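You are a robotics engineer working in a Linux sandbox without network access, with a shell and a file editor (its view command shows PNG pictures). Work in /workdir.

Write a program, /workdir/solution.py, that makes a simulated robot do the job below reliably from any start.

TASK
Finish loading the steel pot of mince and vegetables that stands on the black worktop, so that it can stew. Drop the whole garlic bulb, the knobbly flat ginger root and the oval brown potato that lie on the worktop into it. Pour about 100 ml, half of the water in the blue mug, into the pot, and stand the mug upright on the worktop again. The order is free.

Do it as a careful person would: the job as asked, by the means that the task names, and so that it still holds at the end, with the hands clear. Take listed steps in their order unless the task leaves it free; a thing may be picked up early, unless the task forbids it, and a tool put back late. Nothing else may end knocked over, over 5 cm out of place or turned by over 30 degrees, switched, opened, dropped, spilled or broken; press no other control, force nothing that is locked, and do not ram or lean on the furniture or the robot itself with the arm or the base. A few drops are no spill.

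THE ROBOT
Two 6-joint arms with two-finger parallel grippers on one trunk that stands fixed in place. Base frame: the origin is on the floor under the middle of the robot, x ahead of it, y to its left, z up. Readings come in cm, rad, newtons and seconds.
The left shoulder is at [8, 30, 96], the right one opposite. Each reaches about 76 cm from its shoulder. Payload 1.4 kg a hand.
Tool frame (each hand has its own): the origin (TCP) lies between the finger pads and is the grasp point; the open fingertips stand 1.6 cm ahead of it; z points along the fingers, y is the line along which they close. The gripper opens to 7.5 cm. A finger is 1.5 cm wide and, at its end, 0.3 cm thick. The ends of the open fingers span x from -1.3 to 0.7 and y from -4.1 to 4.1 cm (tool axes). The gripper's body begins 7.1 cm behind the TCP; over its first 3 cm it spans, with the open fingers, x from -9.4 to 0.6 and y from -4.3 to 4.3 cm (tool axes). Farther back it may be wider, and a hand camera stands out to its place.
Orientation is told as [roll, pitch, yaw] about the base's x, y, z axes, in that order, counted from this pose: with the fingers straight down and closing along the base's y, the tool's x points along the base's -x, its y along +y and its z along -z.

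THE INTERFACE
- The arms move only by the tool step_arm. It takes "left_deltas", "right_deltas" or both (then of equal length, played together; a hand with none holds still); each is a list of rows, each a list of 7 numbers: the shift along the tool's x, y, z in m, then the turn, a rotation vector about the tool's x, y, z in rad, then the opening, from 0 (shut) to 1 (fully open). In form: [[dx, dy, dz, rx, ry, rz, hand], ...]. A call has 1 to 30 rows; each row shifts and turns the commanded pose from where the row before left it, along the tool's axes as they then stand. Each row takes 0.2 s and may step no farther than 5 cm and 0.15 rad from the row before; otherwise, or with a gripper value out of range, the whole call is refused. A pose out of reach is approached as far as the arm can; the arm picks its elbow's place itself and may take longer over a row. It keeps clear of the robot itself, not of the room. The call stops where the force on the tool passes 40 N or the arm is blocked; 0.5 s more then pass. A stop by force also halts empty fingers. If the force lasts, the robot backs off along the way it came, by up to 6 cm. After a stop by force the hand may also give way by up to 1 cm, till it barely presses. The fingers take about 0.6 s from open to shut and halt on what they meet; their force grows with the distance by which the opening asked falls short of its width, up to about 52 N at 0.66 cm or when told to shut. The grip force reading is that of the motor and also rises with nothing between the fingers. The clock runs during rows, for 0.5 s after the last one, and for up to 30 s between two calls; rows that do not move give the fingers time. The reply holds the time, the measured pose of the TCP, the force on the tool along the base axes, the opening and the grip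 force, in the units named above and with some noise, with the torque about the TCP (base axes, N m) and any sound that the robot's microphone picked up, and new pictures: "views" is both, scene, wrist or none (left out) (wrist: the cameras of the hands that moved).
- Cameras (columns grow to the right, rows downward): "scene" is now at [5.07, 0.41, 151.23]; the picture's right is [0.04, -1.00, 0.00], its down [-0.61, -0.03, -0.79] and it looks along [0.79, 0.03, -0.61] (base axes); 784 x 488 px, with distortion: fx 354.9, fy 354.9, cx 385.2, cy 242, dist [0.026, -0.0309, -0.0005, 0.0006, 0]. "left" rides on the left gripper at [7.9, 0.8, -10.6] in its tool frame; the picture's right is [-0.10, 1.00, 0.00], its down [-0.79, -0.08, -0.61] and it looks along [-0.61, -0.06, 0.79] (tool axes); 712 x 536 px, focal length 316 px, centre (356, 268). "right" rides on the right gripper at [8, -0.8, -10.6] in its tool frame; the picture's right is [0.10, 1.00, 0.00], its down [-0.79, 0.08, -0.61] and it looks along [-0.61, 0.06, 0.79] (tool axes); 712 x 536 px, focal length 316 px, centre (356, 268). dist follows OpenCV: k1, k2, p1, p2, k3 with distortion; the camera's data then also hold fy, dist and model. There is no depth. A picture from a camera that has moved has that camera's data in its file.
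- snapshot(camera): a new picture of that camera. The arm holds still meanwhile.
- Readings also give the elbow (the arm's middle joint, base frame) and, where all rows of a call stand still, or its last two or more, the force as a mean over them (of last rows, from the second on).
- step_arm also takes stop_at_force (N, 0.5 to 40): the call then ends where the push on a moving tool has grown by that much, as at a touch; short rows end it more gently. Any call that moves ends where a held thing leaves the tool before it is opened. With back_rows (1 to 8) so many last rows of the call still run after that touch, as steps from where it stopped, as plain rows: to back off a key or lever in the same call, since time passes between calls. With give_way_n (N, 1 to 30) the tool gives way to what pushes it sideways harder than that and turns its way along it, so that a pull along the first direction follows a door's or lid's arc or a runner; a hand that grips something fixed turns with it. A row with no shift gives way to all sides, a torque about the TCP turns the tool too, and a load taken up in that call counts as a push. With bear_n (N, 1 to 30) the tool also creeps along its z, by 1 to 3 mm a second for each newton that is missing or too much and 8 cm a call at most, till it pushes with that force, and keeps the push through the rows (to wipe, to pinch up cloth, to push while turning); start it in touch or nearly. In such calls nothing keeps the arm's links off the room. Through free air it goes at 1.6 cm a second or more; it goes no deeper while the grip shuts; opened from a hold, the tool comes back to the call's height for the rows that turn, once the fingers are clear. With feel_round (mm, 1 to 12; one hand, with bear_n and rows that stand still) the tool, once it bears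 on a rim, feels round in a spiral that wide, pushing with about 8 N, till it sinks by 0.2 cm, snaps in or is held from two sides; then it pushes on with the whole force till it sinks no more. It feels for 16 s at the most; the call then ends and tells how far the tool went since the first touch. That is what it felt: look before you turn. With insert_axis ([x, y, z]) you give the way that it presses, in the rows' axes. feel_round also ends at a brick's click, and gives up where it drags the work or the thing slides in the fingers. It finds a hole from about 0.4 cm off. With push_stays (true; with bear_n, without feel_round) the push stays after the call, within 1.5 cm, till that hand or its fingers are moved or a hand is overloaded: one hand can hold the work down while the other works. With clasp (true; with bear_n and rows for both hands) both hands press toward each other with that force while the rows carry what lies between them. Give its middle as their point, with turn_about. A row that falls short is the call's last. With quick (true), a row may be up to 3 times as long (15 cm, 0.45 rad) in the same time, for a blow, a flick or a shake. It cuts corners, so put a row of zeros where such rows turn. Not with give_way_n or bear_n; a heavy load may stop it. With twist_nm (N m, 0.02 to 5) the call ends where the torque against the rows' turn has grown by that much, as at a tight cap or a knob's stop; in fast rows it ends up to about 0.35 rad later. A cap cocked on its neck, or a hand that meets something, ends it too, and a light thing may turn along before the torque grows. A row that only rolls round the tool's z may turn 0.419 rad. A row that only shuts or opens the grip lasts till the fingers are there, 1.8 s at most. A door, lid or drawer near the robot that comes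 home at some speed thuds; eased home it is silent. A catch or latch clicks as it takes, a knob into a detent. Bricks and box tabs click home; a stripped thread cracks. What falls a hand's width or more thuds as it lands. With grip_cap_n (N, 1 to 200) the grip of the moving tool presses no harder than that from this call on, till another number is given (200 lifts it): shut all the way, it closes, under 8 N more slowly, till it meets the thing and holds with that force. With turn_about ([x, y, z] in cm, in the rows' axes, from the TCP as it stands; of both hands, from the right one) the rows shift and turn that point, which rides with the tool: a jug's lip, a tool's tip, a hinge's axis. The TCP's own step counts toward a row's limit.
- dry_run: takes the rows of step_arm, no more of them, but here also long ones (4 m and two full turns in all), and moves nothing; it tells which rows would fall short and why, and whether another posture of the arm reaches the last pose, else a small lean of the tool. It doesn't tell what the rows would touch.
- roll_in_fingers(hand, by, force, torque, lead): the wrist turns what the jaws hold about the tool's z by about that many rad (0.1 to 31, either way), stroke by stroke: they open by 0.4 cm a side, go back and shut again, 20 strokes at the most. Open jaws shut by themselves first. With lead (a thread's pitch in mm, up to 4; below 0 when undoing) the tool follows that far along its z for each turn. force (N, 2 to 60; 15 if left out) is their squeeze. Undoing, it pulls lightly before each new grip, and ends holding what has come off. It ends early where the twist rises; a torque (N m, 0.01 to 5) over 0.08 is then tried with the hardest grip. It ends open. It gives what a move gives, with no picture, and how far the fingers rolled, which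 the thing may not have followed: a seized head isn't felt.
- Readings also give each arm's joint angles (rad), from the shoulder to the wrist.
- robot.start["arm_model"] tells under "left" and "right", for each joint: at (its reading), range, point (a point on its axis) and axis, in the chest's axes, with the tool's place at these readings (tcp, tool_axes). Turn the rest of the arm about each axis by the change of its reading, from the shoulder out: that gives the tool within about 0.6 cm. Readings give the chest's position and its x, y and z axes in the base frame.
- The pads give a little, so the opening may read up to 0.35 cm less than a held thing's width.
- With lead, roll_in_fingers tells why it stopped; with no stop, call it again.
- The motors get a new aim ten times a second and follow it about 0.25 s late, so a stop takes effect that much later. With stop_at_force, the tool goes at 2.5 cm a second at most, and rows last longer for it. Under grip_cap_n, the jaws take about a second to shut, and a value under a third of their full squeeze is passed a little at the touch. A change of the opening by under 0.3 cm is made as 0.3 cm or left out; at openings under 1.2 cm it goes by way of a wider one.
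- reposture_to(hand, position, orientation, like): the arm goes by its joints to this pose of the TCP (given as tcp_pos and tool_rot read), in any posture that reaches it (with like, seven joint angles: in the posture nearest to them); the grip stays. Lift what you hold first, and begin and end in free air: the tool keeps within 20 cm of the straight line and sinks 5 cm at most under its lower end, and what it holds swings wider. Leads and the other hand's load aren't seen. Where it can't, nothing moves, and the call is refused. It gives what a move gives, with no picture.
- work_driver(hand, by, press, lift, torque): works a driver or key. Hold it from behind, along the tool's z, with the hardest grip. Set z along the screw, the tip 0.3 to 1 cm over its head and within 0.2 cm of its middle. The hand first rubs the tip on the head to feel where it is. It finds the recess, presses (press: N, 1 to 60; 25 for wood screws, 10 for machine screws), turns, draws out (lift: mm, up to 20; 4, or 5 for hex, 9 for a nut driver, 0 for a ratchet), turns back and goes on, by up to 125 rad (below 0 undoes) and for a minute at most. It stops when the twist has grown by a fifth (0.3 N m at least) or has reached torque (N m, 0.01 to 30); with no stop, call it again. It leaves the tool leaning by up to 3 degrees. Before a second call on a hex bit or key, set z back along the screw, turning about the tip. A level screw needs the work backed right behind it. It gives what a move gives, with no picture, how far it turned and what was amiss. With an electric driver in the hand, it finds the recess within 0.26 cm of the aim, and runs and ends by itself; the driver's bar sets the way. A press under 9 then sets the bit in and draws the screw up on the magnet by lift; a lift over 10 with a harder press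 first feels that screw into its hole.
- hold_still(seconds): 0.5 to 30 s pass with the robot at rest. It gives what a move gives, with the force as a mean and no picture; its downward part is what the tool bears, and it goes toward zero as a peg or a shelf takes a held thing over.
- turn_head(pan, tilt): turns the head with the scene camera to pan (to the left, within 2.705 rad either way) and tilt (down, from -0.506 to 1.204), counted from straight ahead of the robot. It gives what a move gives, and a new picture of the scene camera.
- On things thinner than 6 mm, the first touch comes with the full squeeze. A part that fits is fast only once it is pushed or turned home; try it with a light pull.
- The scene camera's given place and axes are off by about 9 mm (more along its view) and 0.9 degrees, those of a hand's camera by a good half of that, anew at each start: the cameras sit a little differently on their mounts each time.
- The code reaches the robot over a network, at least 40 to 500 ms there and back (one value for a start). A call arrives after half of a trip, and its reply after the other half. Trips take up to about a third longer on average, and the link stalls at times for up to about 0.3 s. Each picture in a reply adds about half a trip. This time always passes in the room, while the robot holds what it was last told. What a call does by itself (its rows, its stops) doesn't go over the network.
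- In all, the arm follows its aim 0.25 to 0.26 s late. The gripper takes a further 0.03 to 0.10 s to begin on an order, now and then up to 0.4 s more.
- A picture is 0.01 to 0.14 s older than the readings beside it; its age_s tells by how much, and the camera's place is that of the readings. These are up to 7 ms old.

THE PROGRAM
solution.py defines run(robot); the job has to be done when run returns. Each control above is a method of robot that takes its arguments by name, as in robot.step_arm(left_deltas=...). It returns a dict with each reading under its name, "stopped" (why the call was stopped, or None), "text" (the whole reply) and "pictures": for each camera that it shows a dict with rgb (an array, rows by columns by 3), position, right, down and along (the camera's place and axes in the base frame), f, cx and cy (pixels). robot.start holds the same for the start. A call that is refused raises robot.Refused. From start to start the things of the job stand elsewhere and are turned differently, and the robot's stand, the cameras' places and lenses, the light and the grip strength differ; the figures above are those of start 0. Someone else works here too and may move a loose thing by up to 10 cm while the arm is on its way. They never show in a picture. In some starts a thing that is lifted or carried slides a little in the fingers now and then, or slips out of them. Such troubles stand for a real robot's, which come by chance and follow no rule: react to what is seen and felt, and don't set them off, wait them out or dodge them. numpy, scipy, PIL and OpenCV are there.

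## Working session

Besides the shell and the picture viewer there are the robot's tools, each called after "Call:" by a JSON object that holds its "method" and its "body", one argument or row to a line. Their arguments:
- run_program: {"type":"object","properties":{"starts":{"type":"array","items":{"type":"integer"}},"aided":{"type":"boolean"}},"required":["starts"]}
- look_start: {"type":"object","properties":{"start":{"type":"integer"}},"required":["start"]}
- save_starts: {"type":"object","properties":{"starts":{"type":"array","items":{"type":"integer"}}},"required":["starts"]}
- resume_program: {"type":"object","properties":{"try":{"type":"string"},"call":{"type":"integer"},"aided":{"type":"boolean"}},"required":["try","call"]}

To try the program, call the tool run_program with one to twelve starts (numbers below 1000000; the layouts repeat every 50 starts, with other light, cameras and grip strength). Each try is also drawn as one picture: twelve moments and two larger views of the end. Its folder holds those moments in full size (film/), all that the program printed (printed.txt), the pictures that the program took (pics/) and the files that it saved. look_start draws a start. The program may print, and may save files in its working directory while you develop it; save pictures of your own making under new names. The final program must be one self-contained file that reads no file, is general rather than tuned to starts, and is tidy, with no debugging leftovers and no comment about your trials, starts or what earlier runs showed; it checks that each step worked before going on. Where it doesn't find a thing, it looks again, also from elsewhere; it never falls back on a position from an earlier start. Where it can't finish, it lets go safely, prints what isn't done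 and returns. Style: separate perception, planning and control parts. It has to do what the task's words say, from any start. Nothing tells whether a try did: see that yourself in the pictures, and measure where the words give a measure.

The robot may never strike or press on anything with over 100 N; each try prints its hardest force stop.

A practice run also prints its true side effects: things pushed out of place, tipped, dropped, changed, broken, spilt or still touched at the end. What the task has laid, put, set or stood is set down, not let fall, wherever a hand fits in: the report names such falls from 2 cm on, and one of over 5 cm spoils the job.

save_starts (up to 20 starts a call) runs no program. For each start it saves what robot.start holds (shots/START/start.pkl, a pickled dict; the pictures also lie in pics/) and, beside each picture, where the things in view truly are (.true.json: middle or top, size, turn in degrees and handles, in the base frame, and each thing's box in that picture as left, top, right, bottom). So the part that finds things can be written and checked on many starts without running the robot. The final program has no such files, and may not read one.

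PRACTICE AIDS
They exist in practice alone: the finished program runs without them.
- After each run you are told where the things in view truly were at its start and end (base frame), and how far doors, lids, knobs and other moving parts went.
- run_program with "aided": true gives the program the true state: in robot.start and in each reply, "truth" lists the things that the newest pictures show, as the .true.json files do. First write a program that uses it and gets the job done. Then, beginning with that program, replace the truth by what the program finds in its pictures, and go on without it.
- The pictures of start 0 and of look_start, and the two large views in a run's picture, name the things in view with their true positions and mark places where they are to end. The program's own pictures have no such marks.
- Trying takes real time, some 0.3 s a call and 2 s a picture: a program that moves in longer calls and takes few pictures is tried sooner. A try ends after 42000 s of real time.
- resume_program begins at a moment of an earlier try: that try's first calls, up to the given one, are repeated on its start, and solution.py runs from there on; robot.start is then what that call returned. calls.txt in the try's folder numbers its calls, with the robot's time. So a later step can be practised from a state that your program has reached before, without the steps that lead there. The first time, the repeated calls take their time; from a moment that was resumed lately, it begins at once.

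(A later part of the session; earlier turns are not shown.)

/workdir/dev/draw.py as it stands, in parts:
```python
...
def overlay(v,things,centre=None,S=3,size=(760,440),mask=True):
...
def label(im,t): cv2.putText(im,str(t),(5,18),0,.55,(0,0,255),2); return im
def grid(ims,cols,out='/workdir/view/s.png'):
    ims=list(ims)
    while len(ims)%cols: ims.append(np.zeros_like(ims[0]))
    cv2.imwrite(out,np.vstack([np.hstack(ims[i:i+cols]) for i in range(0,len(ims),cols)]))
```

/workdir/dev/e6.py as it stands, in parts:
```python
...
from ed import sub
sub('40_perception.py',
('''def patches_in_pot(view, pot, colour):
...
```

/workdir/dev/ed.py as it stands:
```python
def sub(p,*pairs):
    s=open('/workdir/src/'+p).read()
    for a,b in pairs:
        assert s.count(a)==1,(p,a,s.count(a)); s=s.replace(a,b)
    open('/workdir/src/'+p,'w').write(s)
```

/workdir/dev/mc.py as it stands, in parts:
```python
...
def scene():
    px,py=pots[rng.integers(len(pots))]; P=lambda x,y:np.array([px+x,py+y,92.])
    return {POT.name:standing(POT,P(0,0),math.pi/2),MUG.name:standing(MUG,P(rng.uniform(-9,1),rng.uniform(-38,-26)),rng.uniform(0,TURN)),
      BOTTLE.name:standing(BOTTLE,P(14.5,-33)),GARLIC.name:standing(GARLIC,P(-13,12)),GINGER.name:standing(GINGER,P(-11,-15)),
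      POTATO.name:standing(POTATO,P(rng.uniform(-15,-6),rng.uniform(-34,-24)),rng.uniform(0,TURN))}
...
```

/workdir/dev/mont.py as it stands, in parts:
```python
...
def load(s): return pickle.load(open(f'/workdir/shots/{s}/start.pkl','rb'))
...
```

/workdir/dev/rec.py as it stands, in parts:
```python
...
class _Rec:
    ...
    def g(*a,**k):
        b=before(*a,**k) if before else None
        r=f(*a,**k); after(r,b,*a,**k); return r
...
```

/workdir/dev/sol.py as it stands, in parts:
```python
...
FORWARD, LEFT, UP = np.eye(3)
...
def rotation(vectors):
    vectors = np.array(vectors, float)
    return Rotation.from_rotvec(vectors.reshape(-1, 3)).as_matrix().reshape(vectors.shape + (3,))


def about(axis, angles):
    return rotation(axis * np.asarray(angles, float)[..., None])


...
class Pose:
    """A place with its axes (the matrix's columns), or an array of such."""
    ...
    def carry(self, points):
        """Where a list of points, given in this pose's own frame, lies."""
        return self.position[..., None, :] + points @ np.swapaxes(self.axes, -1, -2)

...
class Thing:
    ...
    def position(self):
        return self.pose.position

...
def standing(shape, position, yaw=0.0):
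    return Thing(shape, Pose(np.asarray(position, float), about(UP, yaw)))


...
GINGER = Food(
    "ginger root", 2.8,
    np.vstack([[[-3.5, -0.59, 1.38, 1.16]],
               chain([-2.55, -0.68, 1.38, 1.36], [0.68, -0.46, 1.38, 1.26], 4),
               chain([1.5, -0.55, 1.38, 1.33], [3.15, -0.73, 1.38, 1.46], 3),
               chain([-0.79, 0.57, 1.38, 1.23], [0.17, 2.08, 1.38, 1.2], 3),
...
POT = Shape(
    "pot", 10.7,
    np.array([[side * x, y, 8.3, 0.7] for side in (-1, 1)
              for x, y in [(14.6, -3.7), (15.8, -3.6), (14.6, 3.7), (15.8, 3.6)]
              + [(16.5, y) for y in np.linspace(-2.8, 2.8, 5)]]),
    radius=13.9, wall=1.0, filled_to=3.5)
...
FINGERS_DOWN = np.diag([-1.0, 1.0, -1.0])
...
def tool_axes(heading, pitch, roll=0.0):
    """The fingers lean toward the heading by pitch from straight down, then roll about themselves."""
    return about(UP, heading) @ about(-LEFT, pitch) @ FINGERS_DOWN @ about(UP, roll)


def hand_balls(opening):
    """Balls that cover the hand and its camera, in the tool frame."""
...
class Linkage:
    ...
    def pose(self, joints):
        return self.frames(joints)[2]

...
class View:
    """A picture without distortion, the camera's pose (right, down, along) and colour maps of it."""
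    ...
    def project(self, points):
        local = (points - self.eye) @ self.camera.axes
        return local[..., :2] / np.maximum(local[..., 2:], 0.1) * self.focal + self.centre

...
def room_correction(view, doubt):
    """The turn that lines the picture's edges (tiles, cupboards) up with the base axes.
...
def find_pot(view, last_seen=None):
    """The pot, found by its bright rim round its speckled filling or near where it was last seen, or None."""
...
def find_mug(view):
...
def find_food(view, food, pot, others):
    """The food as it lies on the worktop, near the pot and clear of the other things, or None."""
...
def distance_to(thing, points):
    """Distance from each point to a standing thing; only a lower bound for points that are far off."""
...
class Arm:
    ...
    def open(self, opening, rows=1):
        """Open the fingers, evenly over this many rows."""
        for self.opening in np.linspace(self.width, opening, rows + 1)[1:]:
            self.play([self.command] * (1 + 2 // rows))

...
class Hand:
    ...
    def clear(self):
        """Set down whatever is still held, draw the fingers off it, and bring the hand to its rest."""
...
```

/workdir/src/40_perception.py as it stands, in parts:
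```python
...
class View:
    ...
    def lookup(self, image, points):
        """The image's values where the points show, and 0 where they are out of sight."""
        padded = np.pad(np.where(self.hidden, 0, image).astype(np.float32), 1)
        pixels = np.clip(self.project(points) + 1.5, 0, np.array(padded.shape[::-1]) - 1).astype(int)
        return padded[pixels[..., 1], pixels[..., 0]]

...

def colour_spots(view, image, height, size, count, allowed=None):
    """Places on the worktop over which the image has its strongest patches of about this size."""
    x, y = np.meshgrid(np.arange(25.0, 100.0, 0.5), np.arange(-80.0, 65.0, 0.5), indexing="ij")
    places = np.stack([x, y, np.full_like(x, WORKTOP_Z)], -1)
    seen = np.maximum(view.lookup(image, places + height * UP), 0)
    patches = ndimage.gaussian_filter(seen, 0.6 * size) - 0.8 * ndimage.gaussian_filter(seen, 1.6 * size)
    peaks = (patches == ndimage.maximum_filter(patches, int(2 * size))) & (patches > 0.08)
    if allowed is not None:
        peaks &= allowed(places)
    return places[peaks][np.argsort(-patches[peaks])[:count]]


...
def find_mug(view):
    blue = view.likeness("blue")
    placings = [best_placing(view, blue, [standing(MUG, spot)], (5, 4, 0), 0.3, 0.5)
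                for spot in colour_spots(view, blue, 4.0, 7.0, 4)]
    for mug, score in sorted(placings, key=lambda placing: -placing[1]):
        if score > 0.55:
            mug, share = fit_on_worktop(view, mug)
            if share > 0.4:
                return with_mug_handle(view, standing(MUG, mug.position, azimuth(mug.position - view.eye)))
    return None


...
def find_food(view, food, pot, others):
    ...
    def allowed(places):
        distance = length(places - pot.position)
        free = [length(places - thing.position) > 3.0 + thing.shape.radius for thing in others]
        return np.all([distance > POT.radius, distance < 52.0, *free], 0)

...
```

View /workdir/view/s.png

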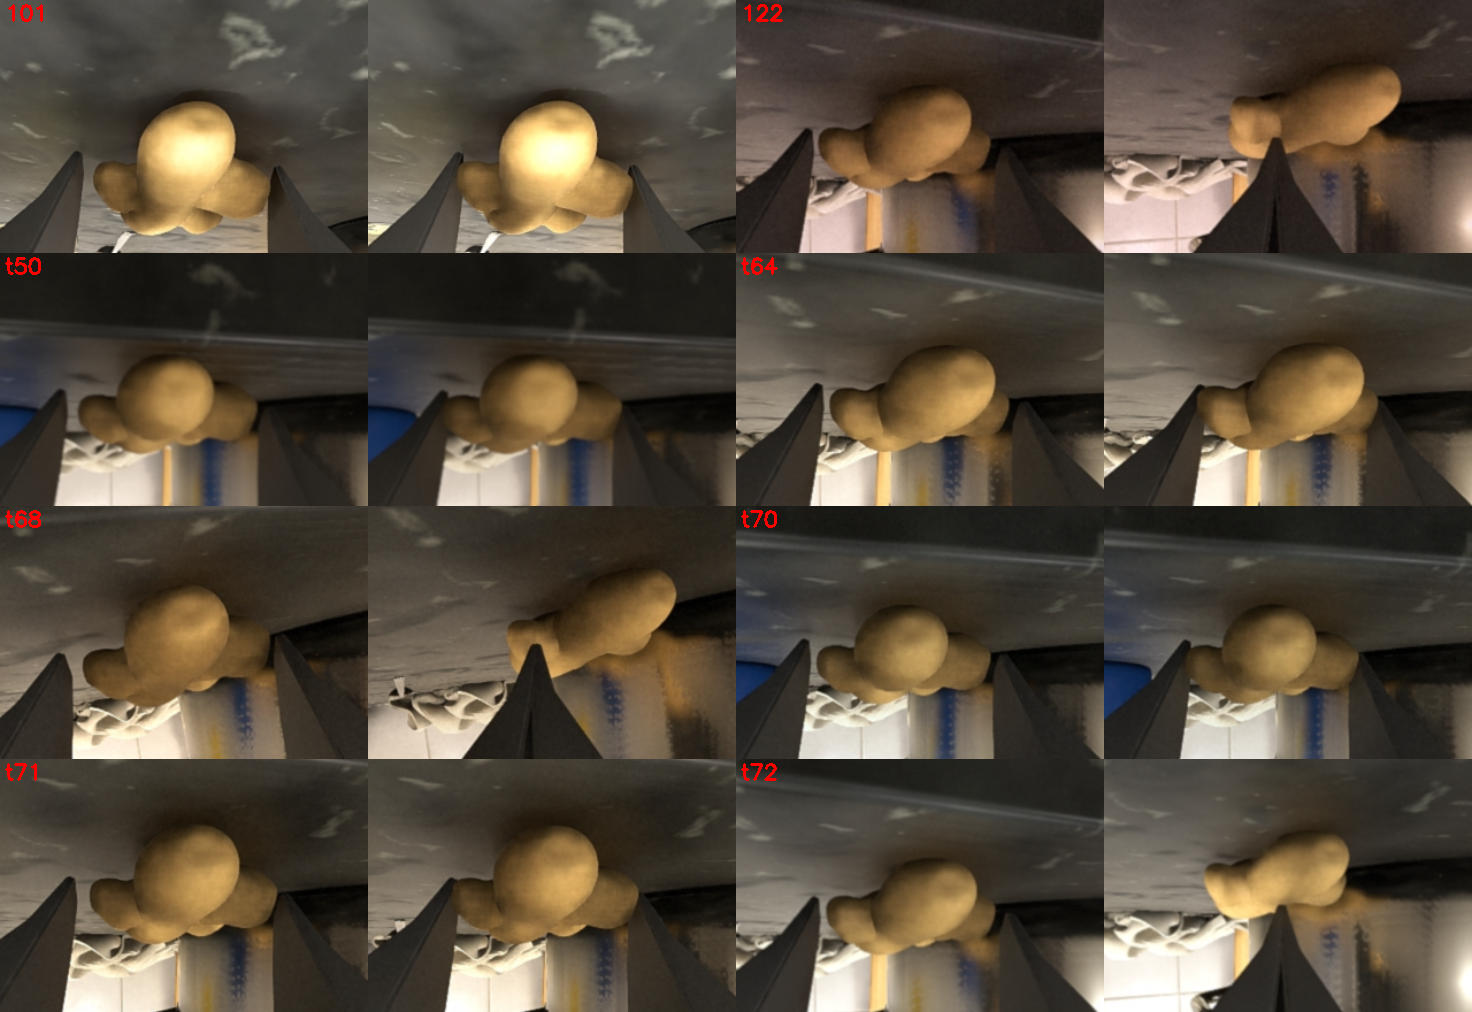

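```bash
cd /workdir; cat > dev/q3.py <<'E'
import sys,pickle; sys.path.insert(0,'/workdir/dev')
from sol import *; from draw import *
np.set_printoptions(suppress=True,precision=2,linewidth=200)
pot=standing(POT,[56,5,92.],math.pi/2); g=standing(GINGER,[45,-10,92.]); h=GINGER.holds[1]; hb=hand_balls(7.5)
for pitch in (35,40,45,50):
    ax=about(UP,h.along)@tool_axes(0.,math.radians(pitch))
    tool=Pose(g.pose.carry(np.array([h.point]))[0]-ax@np.array([-.2,0,.6]),ax); c=tool.carry(hb[:,:3]); d=distance_to(pot,c)-hb[:,3]
    print(pitch,[(hb[i].tolist(),round(d[i],1)) for i in np.argsort(d)[:4]])
ims=[]
for f in ('runs/022_start70','runs/022_start101'):
  st,calls=pickle.load(open(f+'/calls.pkl','rb'))
  for side in ('left','right'):
    v=View(st['pictures']['scene']); v.camera=Pose(v.eye,rotation(room_correction(v,.018)[0])@v.camera.axes)
    tool=Pose(np.array(st[side+'_tcp_pos']),Rotation.from_euler('xyz',st[side+'_tool_rot']).as_matrix()@FINGERS_DOWN)
    S=4; c=tool.carry(np.array([[-3,0,-6.]]))[0]; im=overlay(v,[],c,S,(700,520),False); im=(255*(im/255.)**.55).astype(np.uint8); o=np.array([350,260])-S*v.project(c)
    box=np.array([(x,y,z) for z in (-7.1,-10.1) for x,y in ((-9.4,-4.3),(-9.4,4.3),(.6,4.3),(.6,-4.3))])
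    p=(v.project(tool.carry(box))*S+o).astype(np.int32); cv2.polylines(im,[p[:4],p[4:]],True,(0,255,0))
    ims.append(im)
grid(ims,2)
E
python3 dev/q3.py
```

```text
35 [([-7.65, 5.1, -5.4, 1.35], np.float64(-1.3)), ([-5.5, 4.65, -3.2, 0.9], np.float64(-1.2)), ([-5.9, 5.1, -5.4, 1.35], np.float64(-1.2)), ([-3.9, 4.35, -1.6, 0.6], np.float64(-0.4))]
40 [([-7.65, 5.1, -5.4, 1.35], np.float64(-1.3)), ([-5.5, 4.65, -3.2, 0.9], np.float64(-0.8)), ([-5.9, 5.1, -5.4, 1.35], np.float64(-0.6)), ([-3.9, 4.35, -1.6, 0.6], np.float64(-0.2))]
45 [([-7.65, 5.1, -5.4, 1.35], np.float64(-1.0)), ([-5.5, 4.65, -3.2, 0.9], np.float64(-0.4)), ([-5.9, 5.1, -5.4, 1.35], np.float64(-0.0)), ([-3.9, 4.35, -1.6, 0.6], np.float64(0.1))]
50 [([-7.65, 5.1, -5.4, 1.35], np.float64(-0.4)), ([-5.5, 4.65, -3.2, 0.9], np.float64(0.1)), ([-3.9, 4.35, -1.6, 0.6], np.float64(0.4)), ([-2.7800000000000002, 4.17, -0.4, 0.42], np.float64(0.5))]
```

View /workdir/view/s.png

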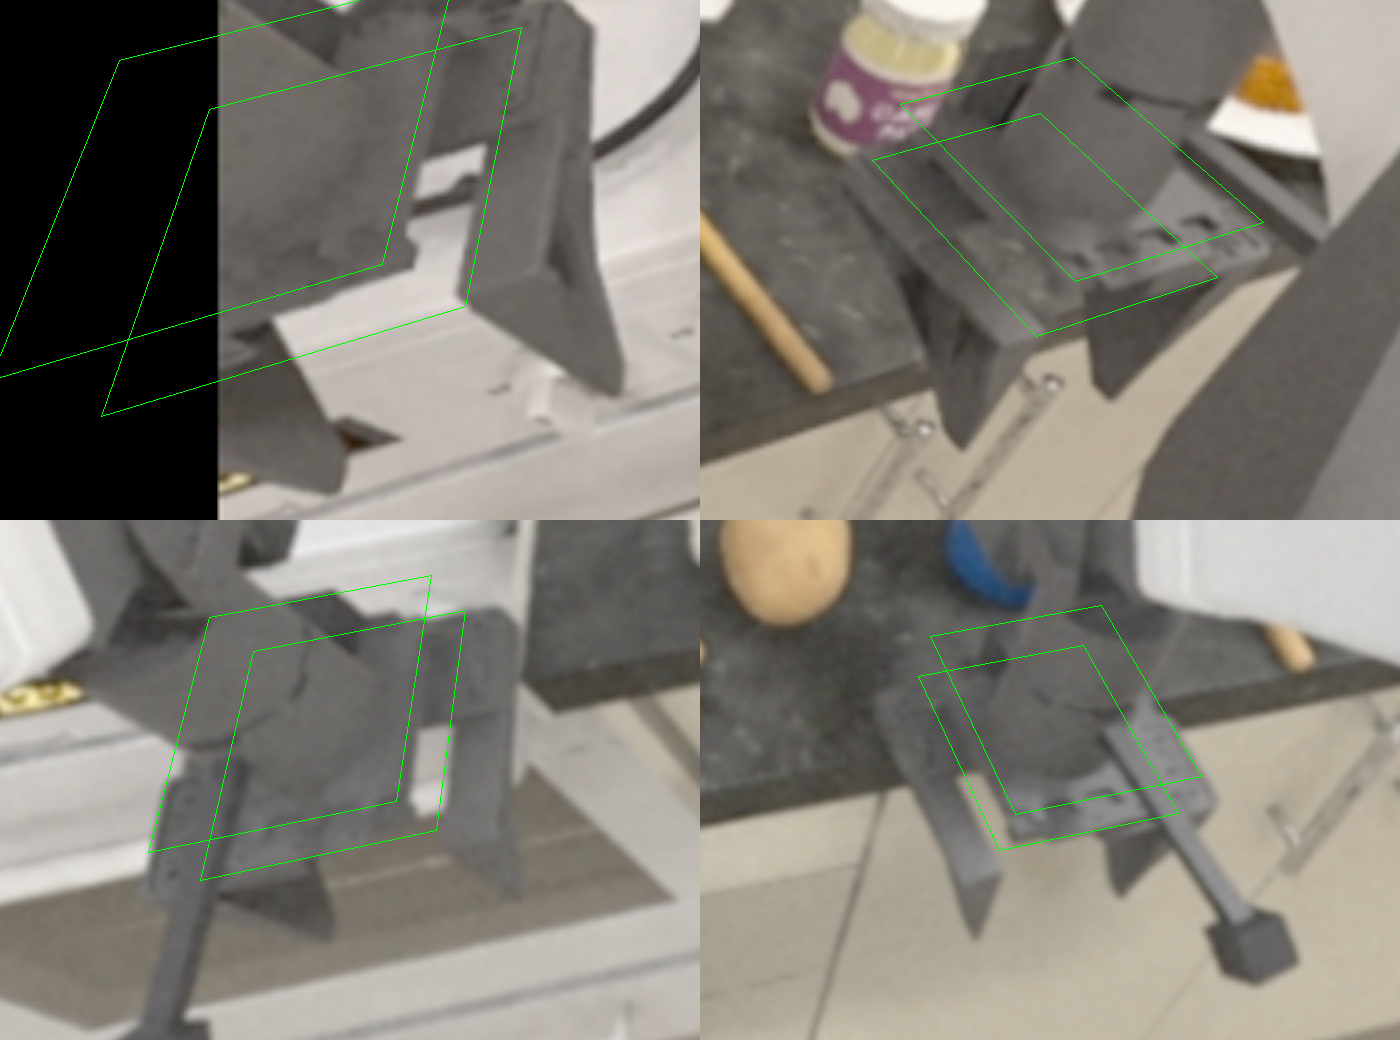

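```bash
cd /workdir; cat > dev/pv.py <<'E'
import sys,pickle,json,glob; sys.path.insert(0,'/workdir/dev')
from sol import *; from draw import *
np.set_printoptions(suppress=True,precision=2,linewidth=200)
def lev(p):
    v=View(p); v.camera=Pose(v.eye,rotation(room_correction(v,.018)[0])@v.camera.axes); return v
def pic(f):
    p=json.load(open(f[:-4]+'.json')); p['rgb']=cv2.imread(f)[:,:,::-1]; return p
E
cat > dev/q4.py <<'E'
from pv import *
import sol
ims=[]
fs=['runs/021_start21/pics/%03d_scene.png'%k for k in (64,65,66)]+['runs/021_start22/pics/%03d_scene.png'%k for k in (61,62,63,151,152,153)]
for d in ('022_start122','022_start68','022_start72'): fs+=sorted(glob.glob(f'runs/{d}/pics/*scene.png'))[-5:-4]
fo=sol.fit_on_worktop; bp=sol.best_placing; log=[]
def fo2(v,t):
    r=fo(v,t); log.append('fit %s share %.2f'%(r[0].position[:2],r[1])); return r
def bp2(*a):
    r=bp(*a); log.append((round(r[1],2),r[0].position[:2])); return r
sol.fit_on_worktop=fo2; sol.best_placing=bp2
for f in fs:
    v=lev(pic(f)); pot=find_pot(v); log.clear(); mug=find_mug(v); print(f,'MUG',log[:7]); log.clear()
    g=find_food(v,GINGER,pot,[t for t in (pot,mug) if t]); print('   ginger',g and g.position,sorted([l for l in log if type(l) is tuple],key=lambda l:-l[0])[:3],[l for l in log if type(l) is str])
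    ims.append(label(overlay(v,[g,mug],pot.position+[-10,-15,2],4,(360,300),False),f[-22:]))
grid(ims,4)
E
cd /workdir; PYTHONPATH=dev python3 dev/q4.py
```

```text
Traceback (most recent call last):
  File "/workdir/dev/q4.py", line 1, in <module>
    from pv import *
  File "/workdir/dev/pv.py", line 2, in <module>
    from sol import *; from draw import *
    ^^^^^^^^^^^^^^^^^
  File "/workdir/dev/sol.py", line 11, in <module>
    import cv2
ModuleNotFoundError: No module named 'cv2'
```

View /workdir/view/s.png

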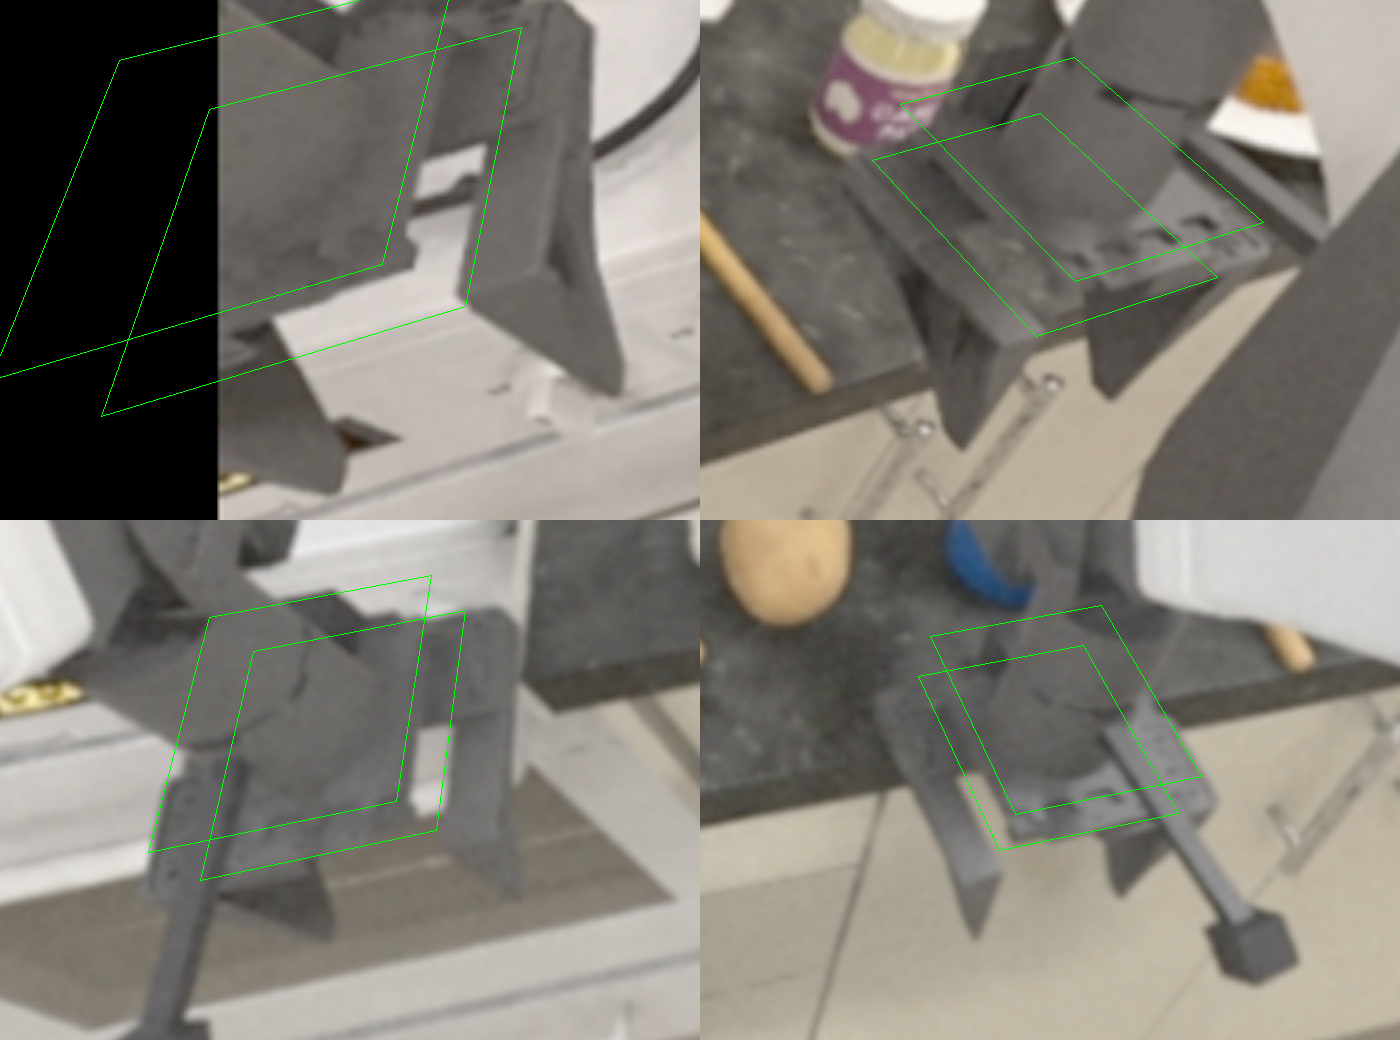

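```bash
cd /workdir; python3 dev/q4.py | cut -c1-330
```

```text
runs/021_start21/pics/064_scene.png MUG [(0.92, array([ 75.8, -25.4])), 'fit [ 75.72 -25.49] share 0.81']
   ginger None [(0.35, array([ 62.3, -39.2])), (0.35, array([ 62.3, -40.4])), (0.31, array([ 68.7, -41.2]))] ['fit [ 62.42 -40.72] share 0.22', 'fit [ 61.85 -38.88] share 0.22', 'fit [ 68.19 -41.23] share 0.19', 'fit [ 69.23 -38.35] share 0.19']
runs/021_start21/pics/065_scene.png MUG [(0.92, array([ 75.6, -25.2])), 'fit [ 75.9  -25.38] share 0.79']
   ginger None [(0.33, array([ 67.8, -39.2])), (0.33, array([ 67.4, -38.8])), (0.33, array([ 62.1, -39.1]))] ['fit [ 66.41 -38.24] share 0.22', 'fit [ 61.96 -38.81] share 0.26', 'fit [ 67.59 -38.9 ] share 0.19', 'fit [ 69.27 -40.69] share 0.23']
runs/021_start21/pics/066_scene.png MUG [(0.96, array([ 75.5, -25.2])), 'fit [ 75.82 -25.42] share 0.79']
   ginger None [(0.36, array([ 62.4, -39.1])), (0.35, array([ 62.4, -40.3])), (0.35, array([ 67.1, -40.3]))] ['fit [ 61.72 -38.67] share 0.20', 'fit [ 62.46 -40.59] share 0.18', 'fit [ 67.45 -40.47] share 0.17', 'fit [ 66.1  -38.78] share 0.21']
runs/021_start22/pics/061_scene.png MUG [(0.95, array([ 58.6, -27.9])), 'fit [ 58.31 -27.66] share 0.88']
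   ginger None [(0.34, array([ 52.7, -39.4])), (0.33, array([ 52.7, -38.6])), (0.33, array([ 57.4, -40.2]))] ['fit [ 52.71 -39.77] share 0.24', 'fit [ 52.64 -38.34] share 0.23', 'fit [ 57.85 -40.42] share 0.18', 'fit [ 58.94 -39.56] share 0.28']
runs/021_start22/pics/062_scene.png MUG [(0.95, array([ 58.3, -28.1])), 'fit [ 58.44 -28.14] share 0.90']
   ginger None [(0.32, array([ 58.6, -39.1])), (0.31, array([ 52.8, -39.9])), (0.31, array([ 52.4, -40.7]))] ['fit [ 58.24 -38.72] share 0.29', 'fit [ 58.22 -40.04] share 0.24', 'fit [ 52.78 -40.29] share 0.26', 'fit [ 52.41 -38.02] share 0.32']
runs/021_start22/pics/063_scene.png MUG [(0.96, array([ 58.6, -27.4])), 'fit [ 58.17 -27.24] share 0.84']
   ginger None [(0.33, array([ 52.2, -38.1])), (0.32, array([ 52.2, -39.7])), (0.31, array([ 56.2, -39.7]))] ['fit [ 52.42 -37.62] share 0.20', 'fit [ 52.3  -39.91] share 0.18', 'fit [ 57.46 -38.16] share 0.22', 'fit [ 52.12 -40.02] share 0.21']
runs/021_start22/pics/151_scene.png MUG [(0.53, array([ 56.7, -10.3]))]
   ginger None [(0.33, array([ 57.4, -38.6])), (0.31, array([ 57.8, -39.8])), (0.31, array([ 57. , -37.8]))] ['fit [ 56.83 -38.13] share 0.25', 'fit [ 56.72 -37.48] share 0.22', 'fit [ 57.88 -39.49] share 0.24', 'fit [ 58.8  -40.21] share 0.22']
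runs/021_start22/pics/152_scene.png MUG [(0.53, array([ 56.4, -11.4]))]
   ginger None [(0.33, array([ 52.9, -40.7])), (0.32, array([ 52.9, -39.9])), (0.32, array([ 58.7, -39.1]))] ['fit [ 52.69 -40.9 ] share 0.24', 'fit [ 53.15 -40.34] share 0.25', 'fit [ 58.36 -38.8 ] share 0.22', 'fit [ 58.21 -40.26] share 0.22']
runs/021_start22/pics/153_scene.png MUG [(0.55, array([ 56.3, -10.4]))]
   ginger None [(0.31, array([ 56.3, -39.4])), (0.3, array([ 55.9, -37.4])), (0.28, array([ 57.5, -39.8]))] ['fit [ 56.21 -39.55] share 0.15', 'fit [ 55.89 -37.18] share 0.14', 'fit [ 57.67 -40.13] share 0.14', 'fit [ 96.37 -27.94] share 0.34']
runs/022_start122/pics/064_scene.png MUG [(0.93, array([ 58.8, -27.6])), 'fit [ 59.06 -27.71] share 0.82']Traceback (most recent call last):
  File "/workdir/dev/q4.py", line 14, in <module>
    g=find_food(v,GINGER,pot,[t for t in (pot,mug) if t]); print('   ginger',g and g.position,sorted([l for l in log if type(l) is tuple],key=lambda l:-l[0])[:3],[l for l in log if type(l) is str])
  File "/workdir/dev/sol.py", line 822, in find_food
    for vessel in (thing for thing in [pot, *others] if thing.shape.radius):
                  ^^^^^^^^^^^^^^^^^^^^^^^^^^^^^^^^^^^^^^^^^^^^^^^^^^^^^^^^^
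  File "/workdir/dev/sol.py", line 822, in <genexpr>
    for vessel in (thing for thing in [pot, *others] if thing.shape.radius):
                                                        ^^^^^^^^^^^
AttributeError: 'NoneType' object has no attribute 'shape'
```

View /workdir/view/s.png

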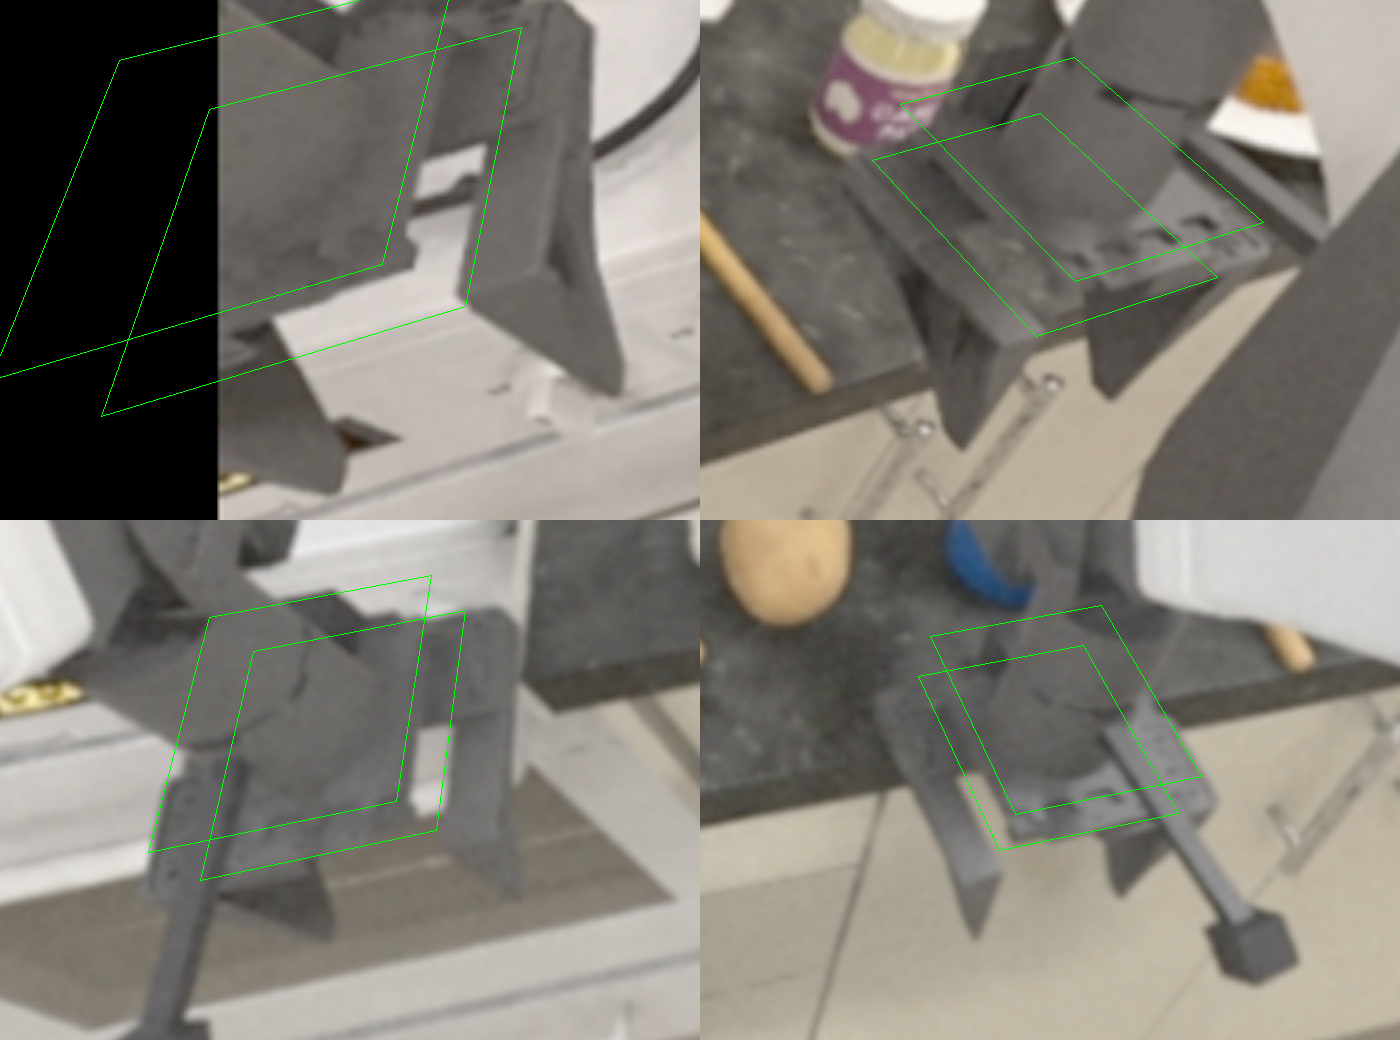

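```bash
cd /workdir; cat > dev/e7.py <<'E'
import sys; sys.path.insert(0,'/workdir/dev')
from ed import sub
sub('40_perception.py',
('''def colour_spots(view, image, height, size, count, allowed=None):''','''def colour_spots(view, image, height, size, count, allowed=lambda places: True):'''),
('''    seen = np.maximum(view.lookup(image, places + height * UP), 0)
''','''    seen = np.maximum(view.lookup(image, places + height * UP), 0) * allowed(places)
'''),
('''    if allowed is not None:
        peaks &= allowed(places)
''',''),
('''distance > POT.radius, distance < 52.0''','''distance > POT.radius - 0.5, distance < 52.0'''),
('''        if score > 0.55:
''','''        if score > 0.42:
'''))
E
python3 dev/e7.py; python3 dev/build.py; sed -i 's/pot=find_pot(v);/pot=find_pot(v) or find_pot(v,standing(POT,[67,{"122":9,"t68":16.5,"t72":9}[f.split("\/")[1][-3:]],92.]));/' dev/q4.py; python3 dev/q4.py | cut -c1-330
```

```text
runs/021_start21/pics/064_scene.png MUG [(0.92, array([ 75.8, -25.4])), 'fit [ 75.72 -25.49] share 0.81']
   ginger [66.69 -4.62 92.  ] [(0.76, array([66.8, -4.8])), (0.61, array([66.4, -4.8])), (0.46, array([66.8, -5.6]))] ['fit [66.69 -4.62] share 0.85', 'fit [66.47 -4.83] share 0.51', 'fit [66.97 -5.77] share 0.46', 'fit [68.39 -6.68] share 0.47']
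runs/021_start21/pics/065_scene.png MUG [(0.92, array([ 75.6, -25.2])), 'fit [ 75.9  -25.38] share 0.79']
   ginger [66.81 -4.47 92.  ] [(0.72, array([66.5, -4.9])), (0.55, array([66.9, -4.9])), (0.51, array([67.7, -5.3]))] ['fit [66.81 -4.47] share 0.85', 'fit [66.6  -4.66] share 0.49', 'fit [67.75 -5.19] share 0.41', 'fit [68.54 -6.55] share 0.47']
runs/021_start21/pics/066_scene.png MUG [(0.96, array([ 75.5, -25.2])), 'fit [ 75.82 -25.42] share 0.79']
   ginger [66.72 -4.54 92.  ] [(0.74, array([66.9, -4.9])), (0.66, array([66.5, -4.9])), (0.52, array([68.1, -6.9]))] ['fit [66.72 -4.54] share 0.85', 'fit [66.55 -4.73] share 0.50', 'fit [68.44 -6.59] share 0.45', 'fit [67.   -5.69] share 0.46']
runs/021_start22/pics/061_scene.png MUG [(0.95, array([ 58.6, -27.9])), 'fit [ 58.31 -27.66] share 0.88']
   ginger [57.13 -5.39 92.  ] [(0.66, array([56.6, -5.6])), (0.58, array([56.6, -5.6])), (0.44, array([55.4, -6. ]))] ['fit [57.13 -5.39] share 0.87', 'fit [57.03 -5.56] share 0.51', 'fit [55.47 -6.03] share 0.49', 'fit [55.95 -4.7 ] share 0.35']
runs/021_start22/pics/062_scene.png MUG [(0.95, array([ 58.3, -28.1])), 'fit [ 58.44 -28.14] share 0.90']
   ginger None [(0.49, array([56.1, -5.2])), (0.45, array([55.3, -6.4])), (0.44, array([56.1, -5.2]))] ['fit [55.82 -5.02] share 0.33', 'fit [55.6 -6.5] share 0.48', 'fit [56.06 -5.21] share 0.32', 'fit [55.98 -6.45] share 0.38']
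runs/021_start22/pics/063_scene.png MUG [(0.96, array([ 58.6, -27.4])), 'fit [ 58.17 -27.24] share 0.84']
   ginger [56.98 -4.95 92.  ] [(0.69, array([56.6, -5.1])), (0.59, array([56.6, -5.1])), (0.41, array([55.8, -4.3]))] ['fit [56.98 -4.95] share 0.88', 'fit [56.86 -5.09] share 0.47', 'fit [55.84 -4.29] share 0.35', 'fit [55.33 -5.58] share 0.44']
runs/021_start22/pics/151_scene.png MUG [(0.53, array([ 56.7, -10.3])), 'fit [ 56.32 -11.19] share 0.31']
   ginger None [(0.33, array([ 57.4, -38.6])), (0.33, array([55.7, -5. ])), (0.31, array([ 57.8, -39.8]))] ['fit [55.94 -5.19] share 0.23', 'fit [ 56.83 -38.13] share 0.25', 'fit [ 56.72 -37.48] share 0.22', 'fit [ 57.88 -39.49] share 0.24']
runs/021_start22/pics/152_scene.png MUG [(0.53, array([ 56.4, -11.4])), 'fit [ 56.22 -11.92] share 0.34']
   ginger None [(0.33, array([ 52.9, -40.7])), (0.32, array([ 52.9, -39.9])), (0.32, array([ 58.7, -39.1]))] ['fit [ 52.69 -40.9 ] share 0.24', 'fit [ 53.15 -40.34] share 0.25', 'fit [ 58.36 -38.8 ] share 0.22', 'fit [ 58.21 -40.26] share 0.22']
runs/021_start22/pics/153_scene.png MUG [(0.55, array([ 56.3, -10.4])), 'fit [ 55.96 -10.94] share 0.28']
   ginger None [(0.34, array([56.1, -4.9])), (0.32, array([55.3, -5.7])), (0.31, array([ 56.3, -39.4]))] ['fit [55.87 -4.83] share 0.22', 'fit [56.25 -5.72] share 0.36', 'fit [ 56.21 -39.55] share 0.15', 'fit [55.28 -4.19] share 0.22']
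runs/022_start122/pics/064_scene.png MUG [(0.93, array([ 58.8, -27.6])), 'fit [ 59.06 -27.71] share 0.82']
   ginger [57.54 -3.51 92.  ] [(0.76, array([57.3, -3.4])), (0.53, array([57.3, -3.8])), (0.45, array([58.1, -3.8]))] ['fit [57.54 -3.51] share 0.83', 'fit [57.41 -3.7 ] share 0.45', 'fit [57.87 -3.93] share 0.35', 'fit [57.41 -3.69] share 0.45']
runs/022_start68/pics/065_scene.png MUG [(1.0, array([ 66.3, -17.8])), 'fit [ 66.13 -17.79] share 0.86']
   ginger [57.36  4.22 92.  ] [(0.55, array([57.4,  3.6])), (0.54, array([57. ,  3.6])), (0.5, array([58.6,  2. ]))] ['fit [57.16  4.04] share 0.46', 'fit [57.36  4.22] share 0.82', 'fit [59.01  2.07] share 0.41', 'fit [58.29  3.4 ] share 0.38']
runs/022_start72/pics/064_scene.png MUG [(0.94, array([ 58.5, -27.4])), 'fit [ 59.   -27.57] share 0.87']
   ginger [58.54 -5.01 92.  ] [(0.49, array([57.6, -5.1])), (0.43, array([56.4, -5.9])), (0.41, array([57.6, -5.5]))] ['fit [58.54 -5.01] share 0.83', 'fit [56.78 -5.74] share 0.39', 'fit [58.39 -5.13] share 0.50', 'fit [56.95 -4.37] share 0.37']
```

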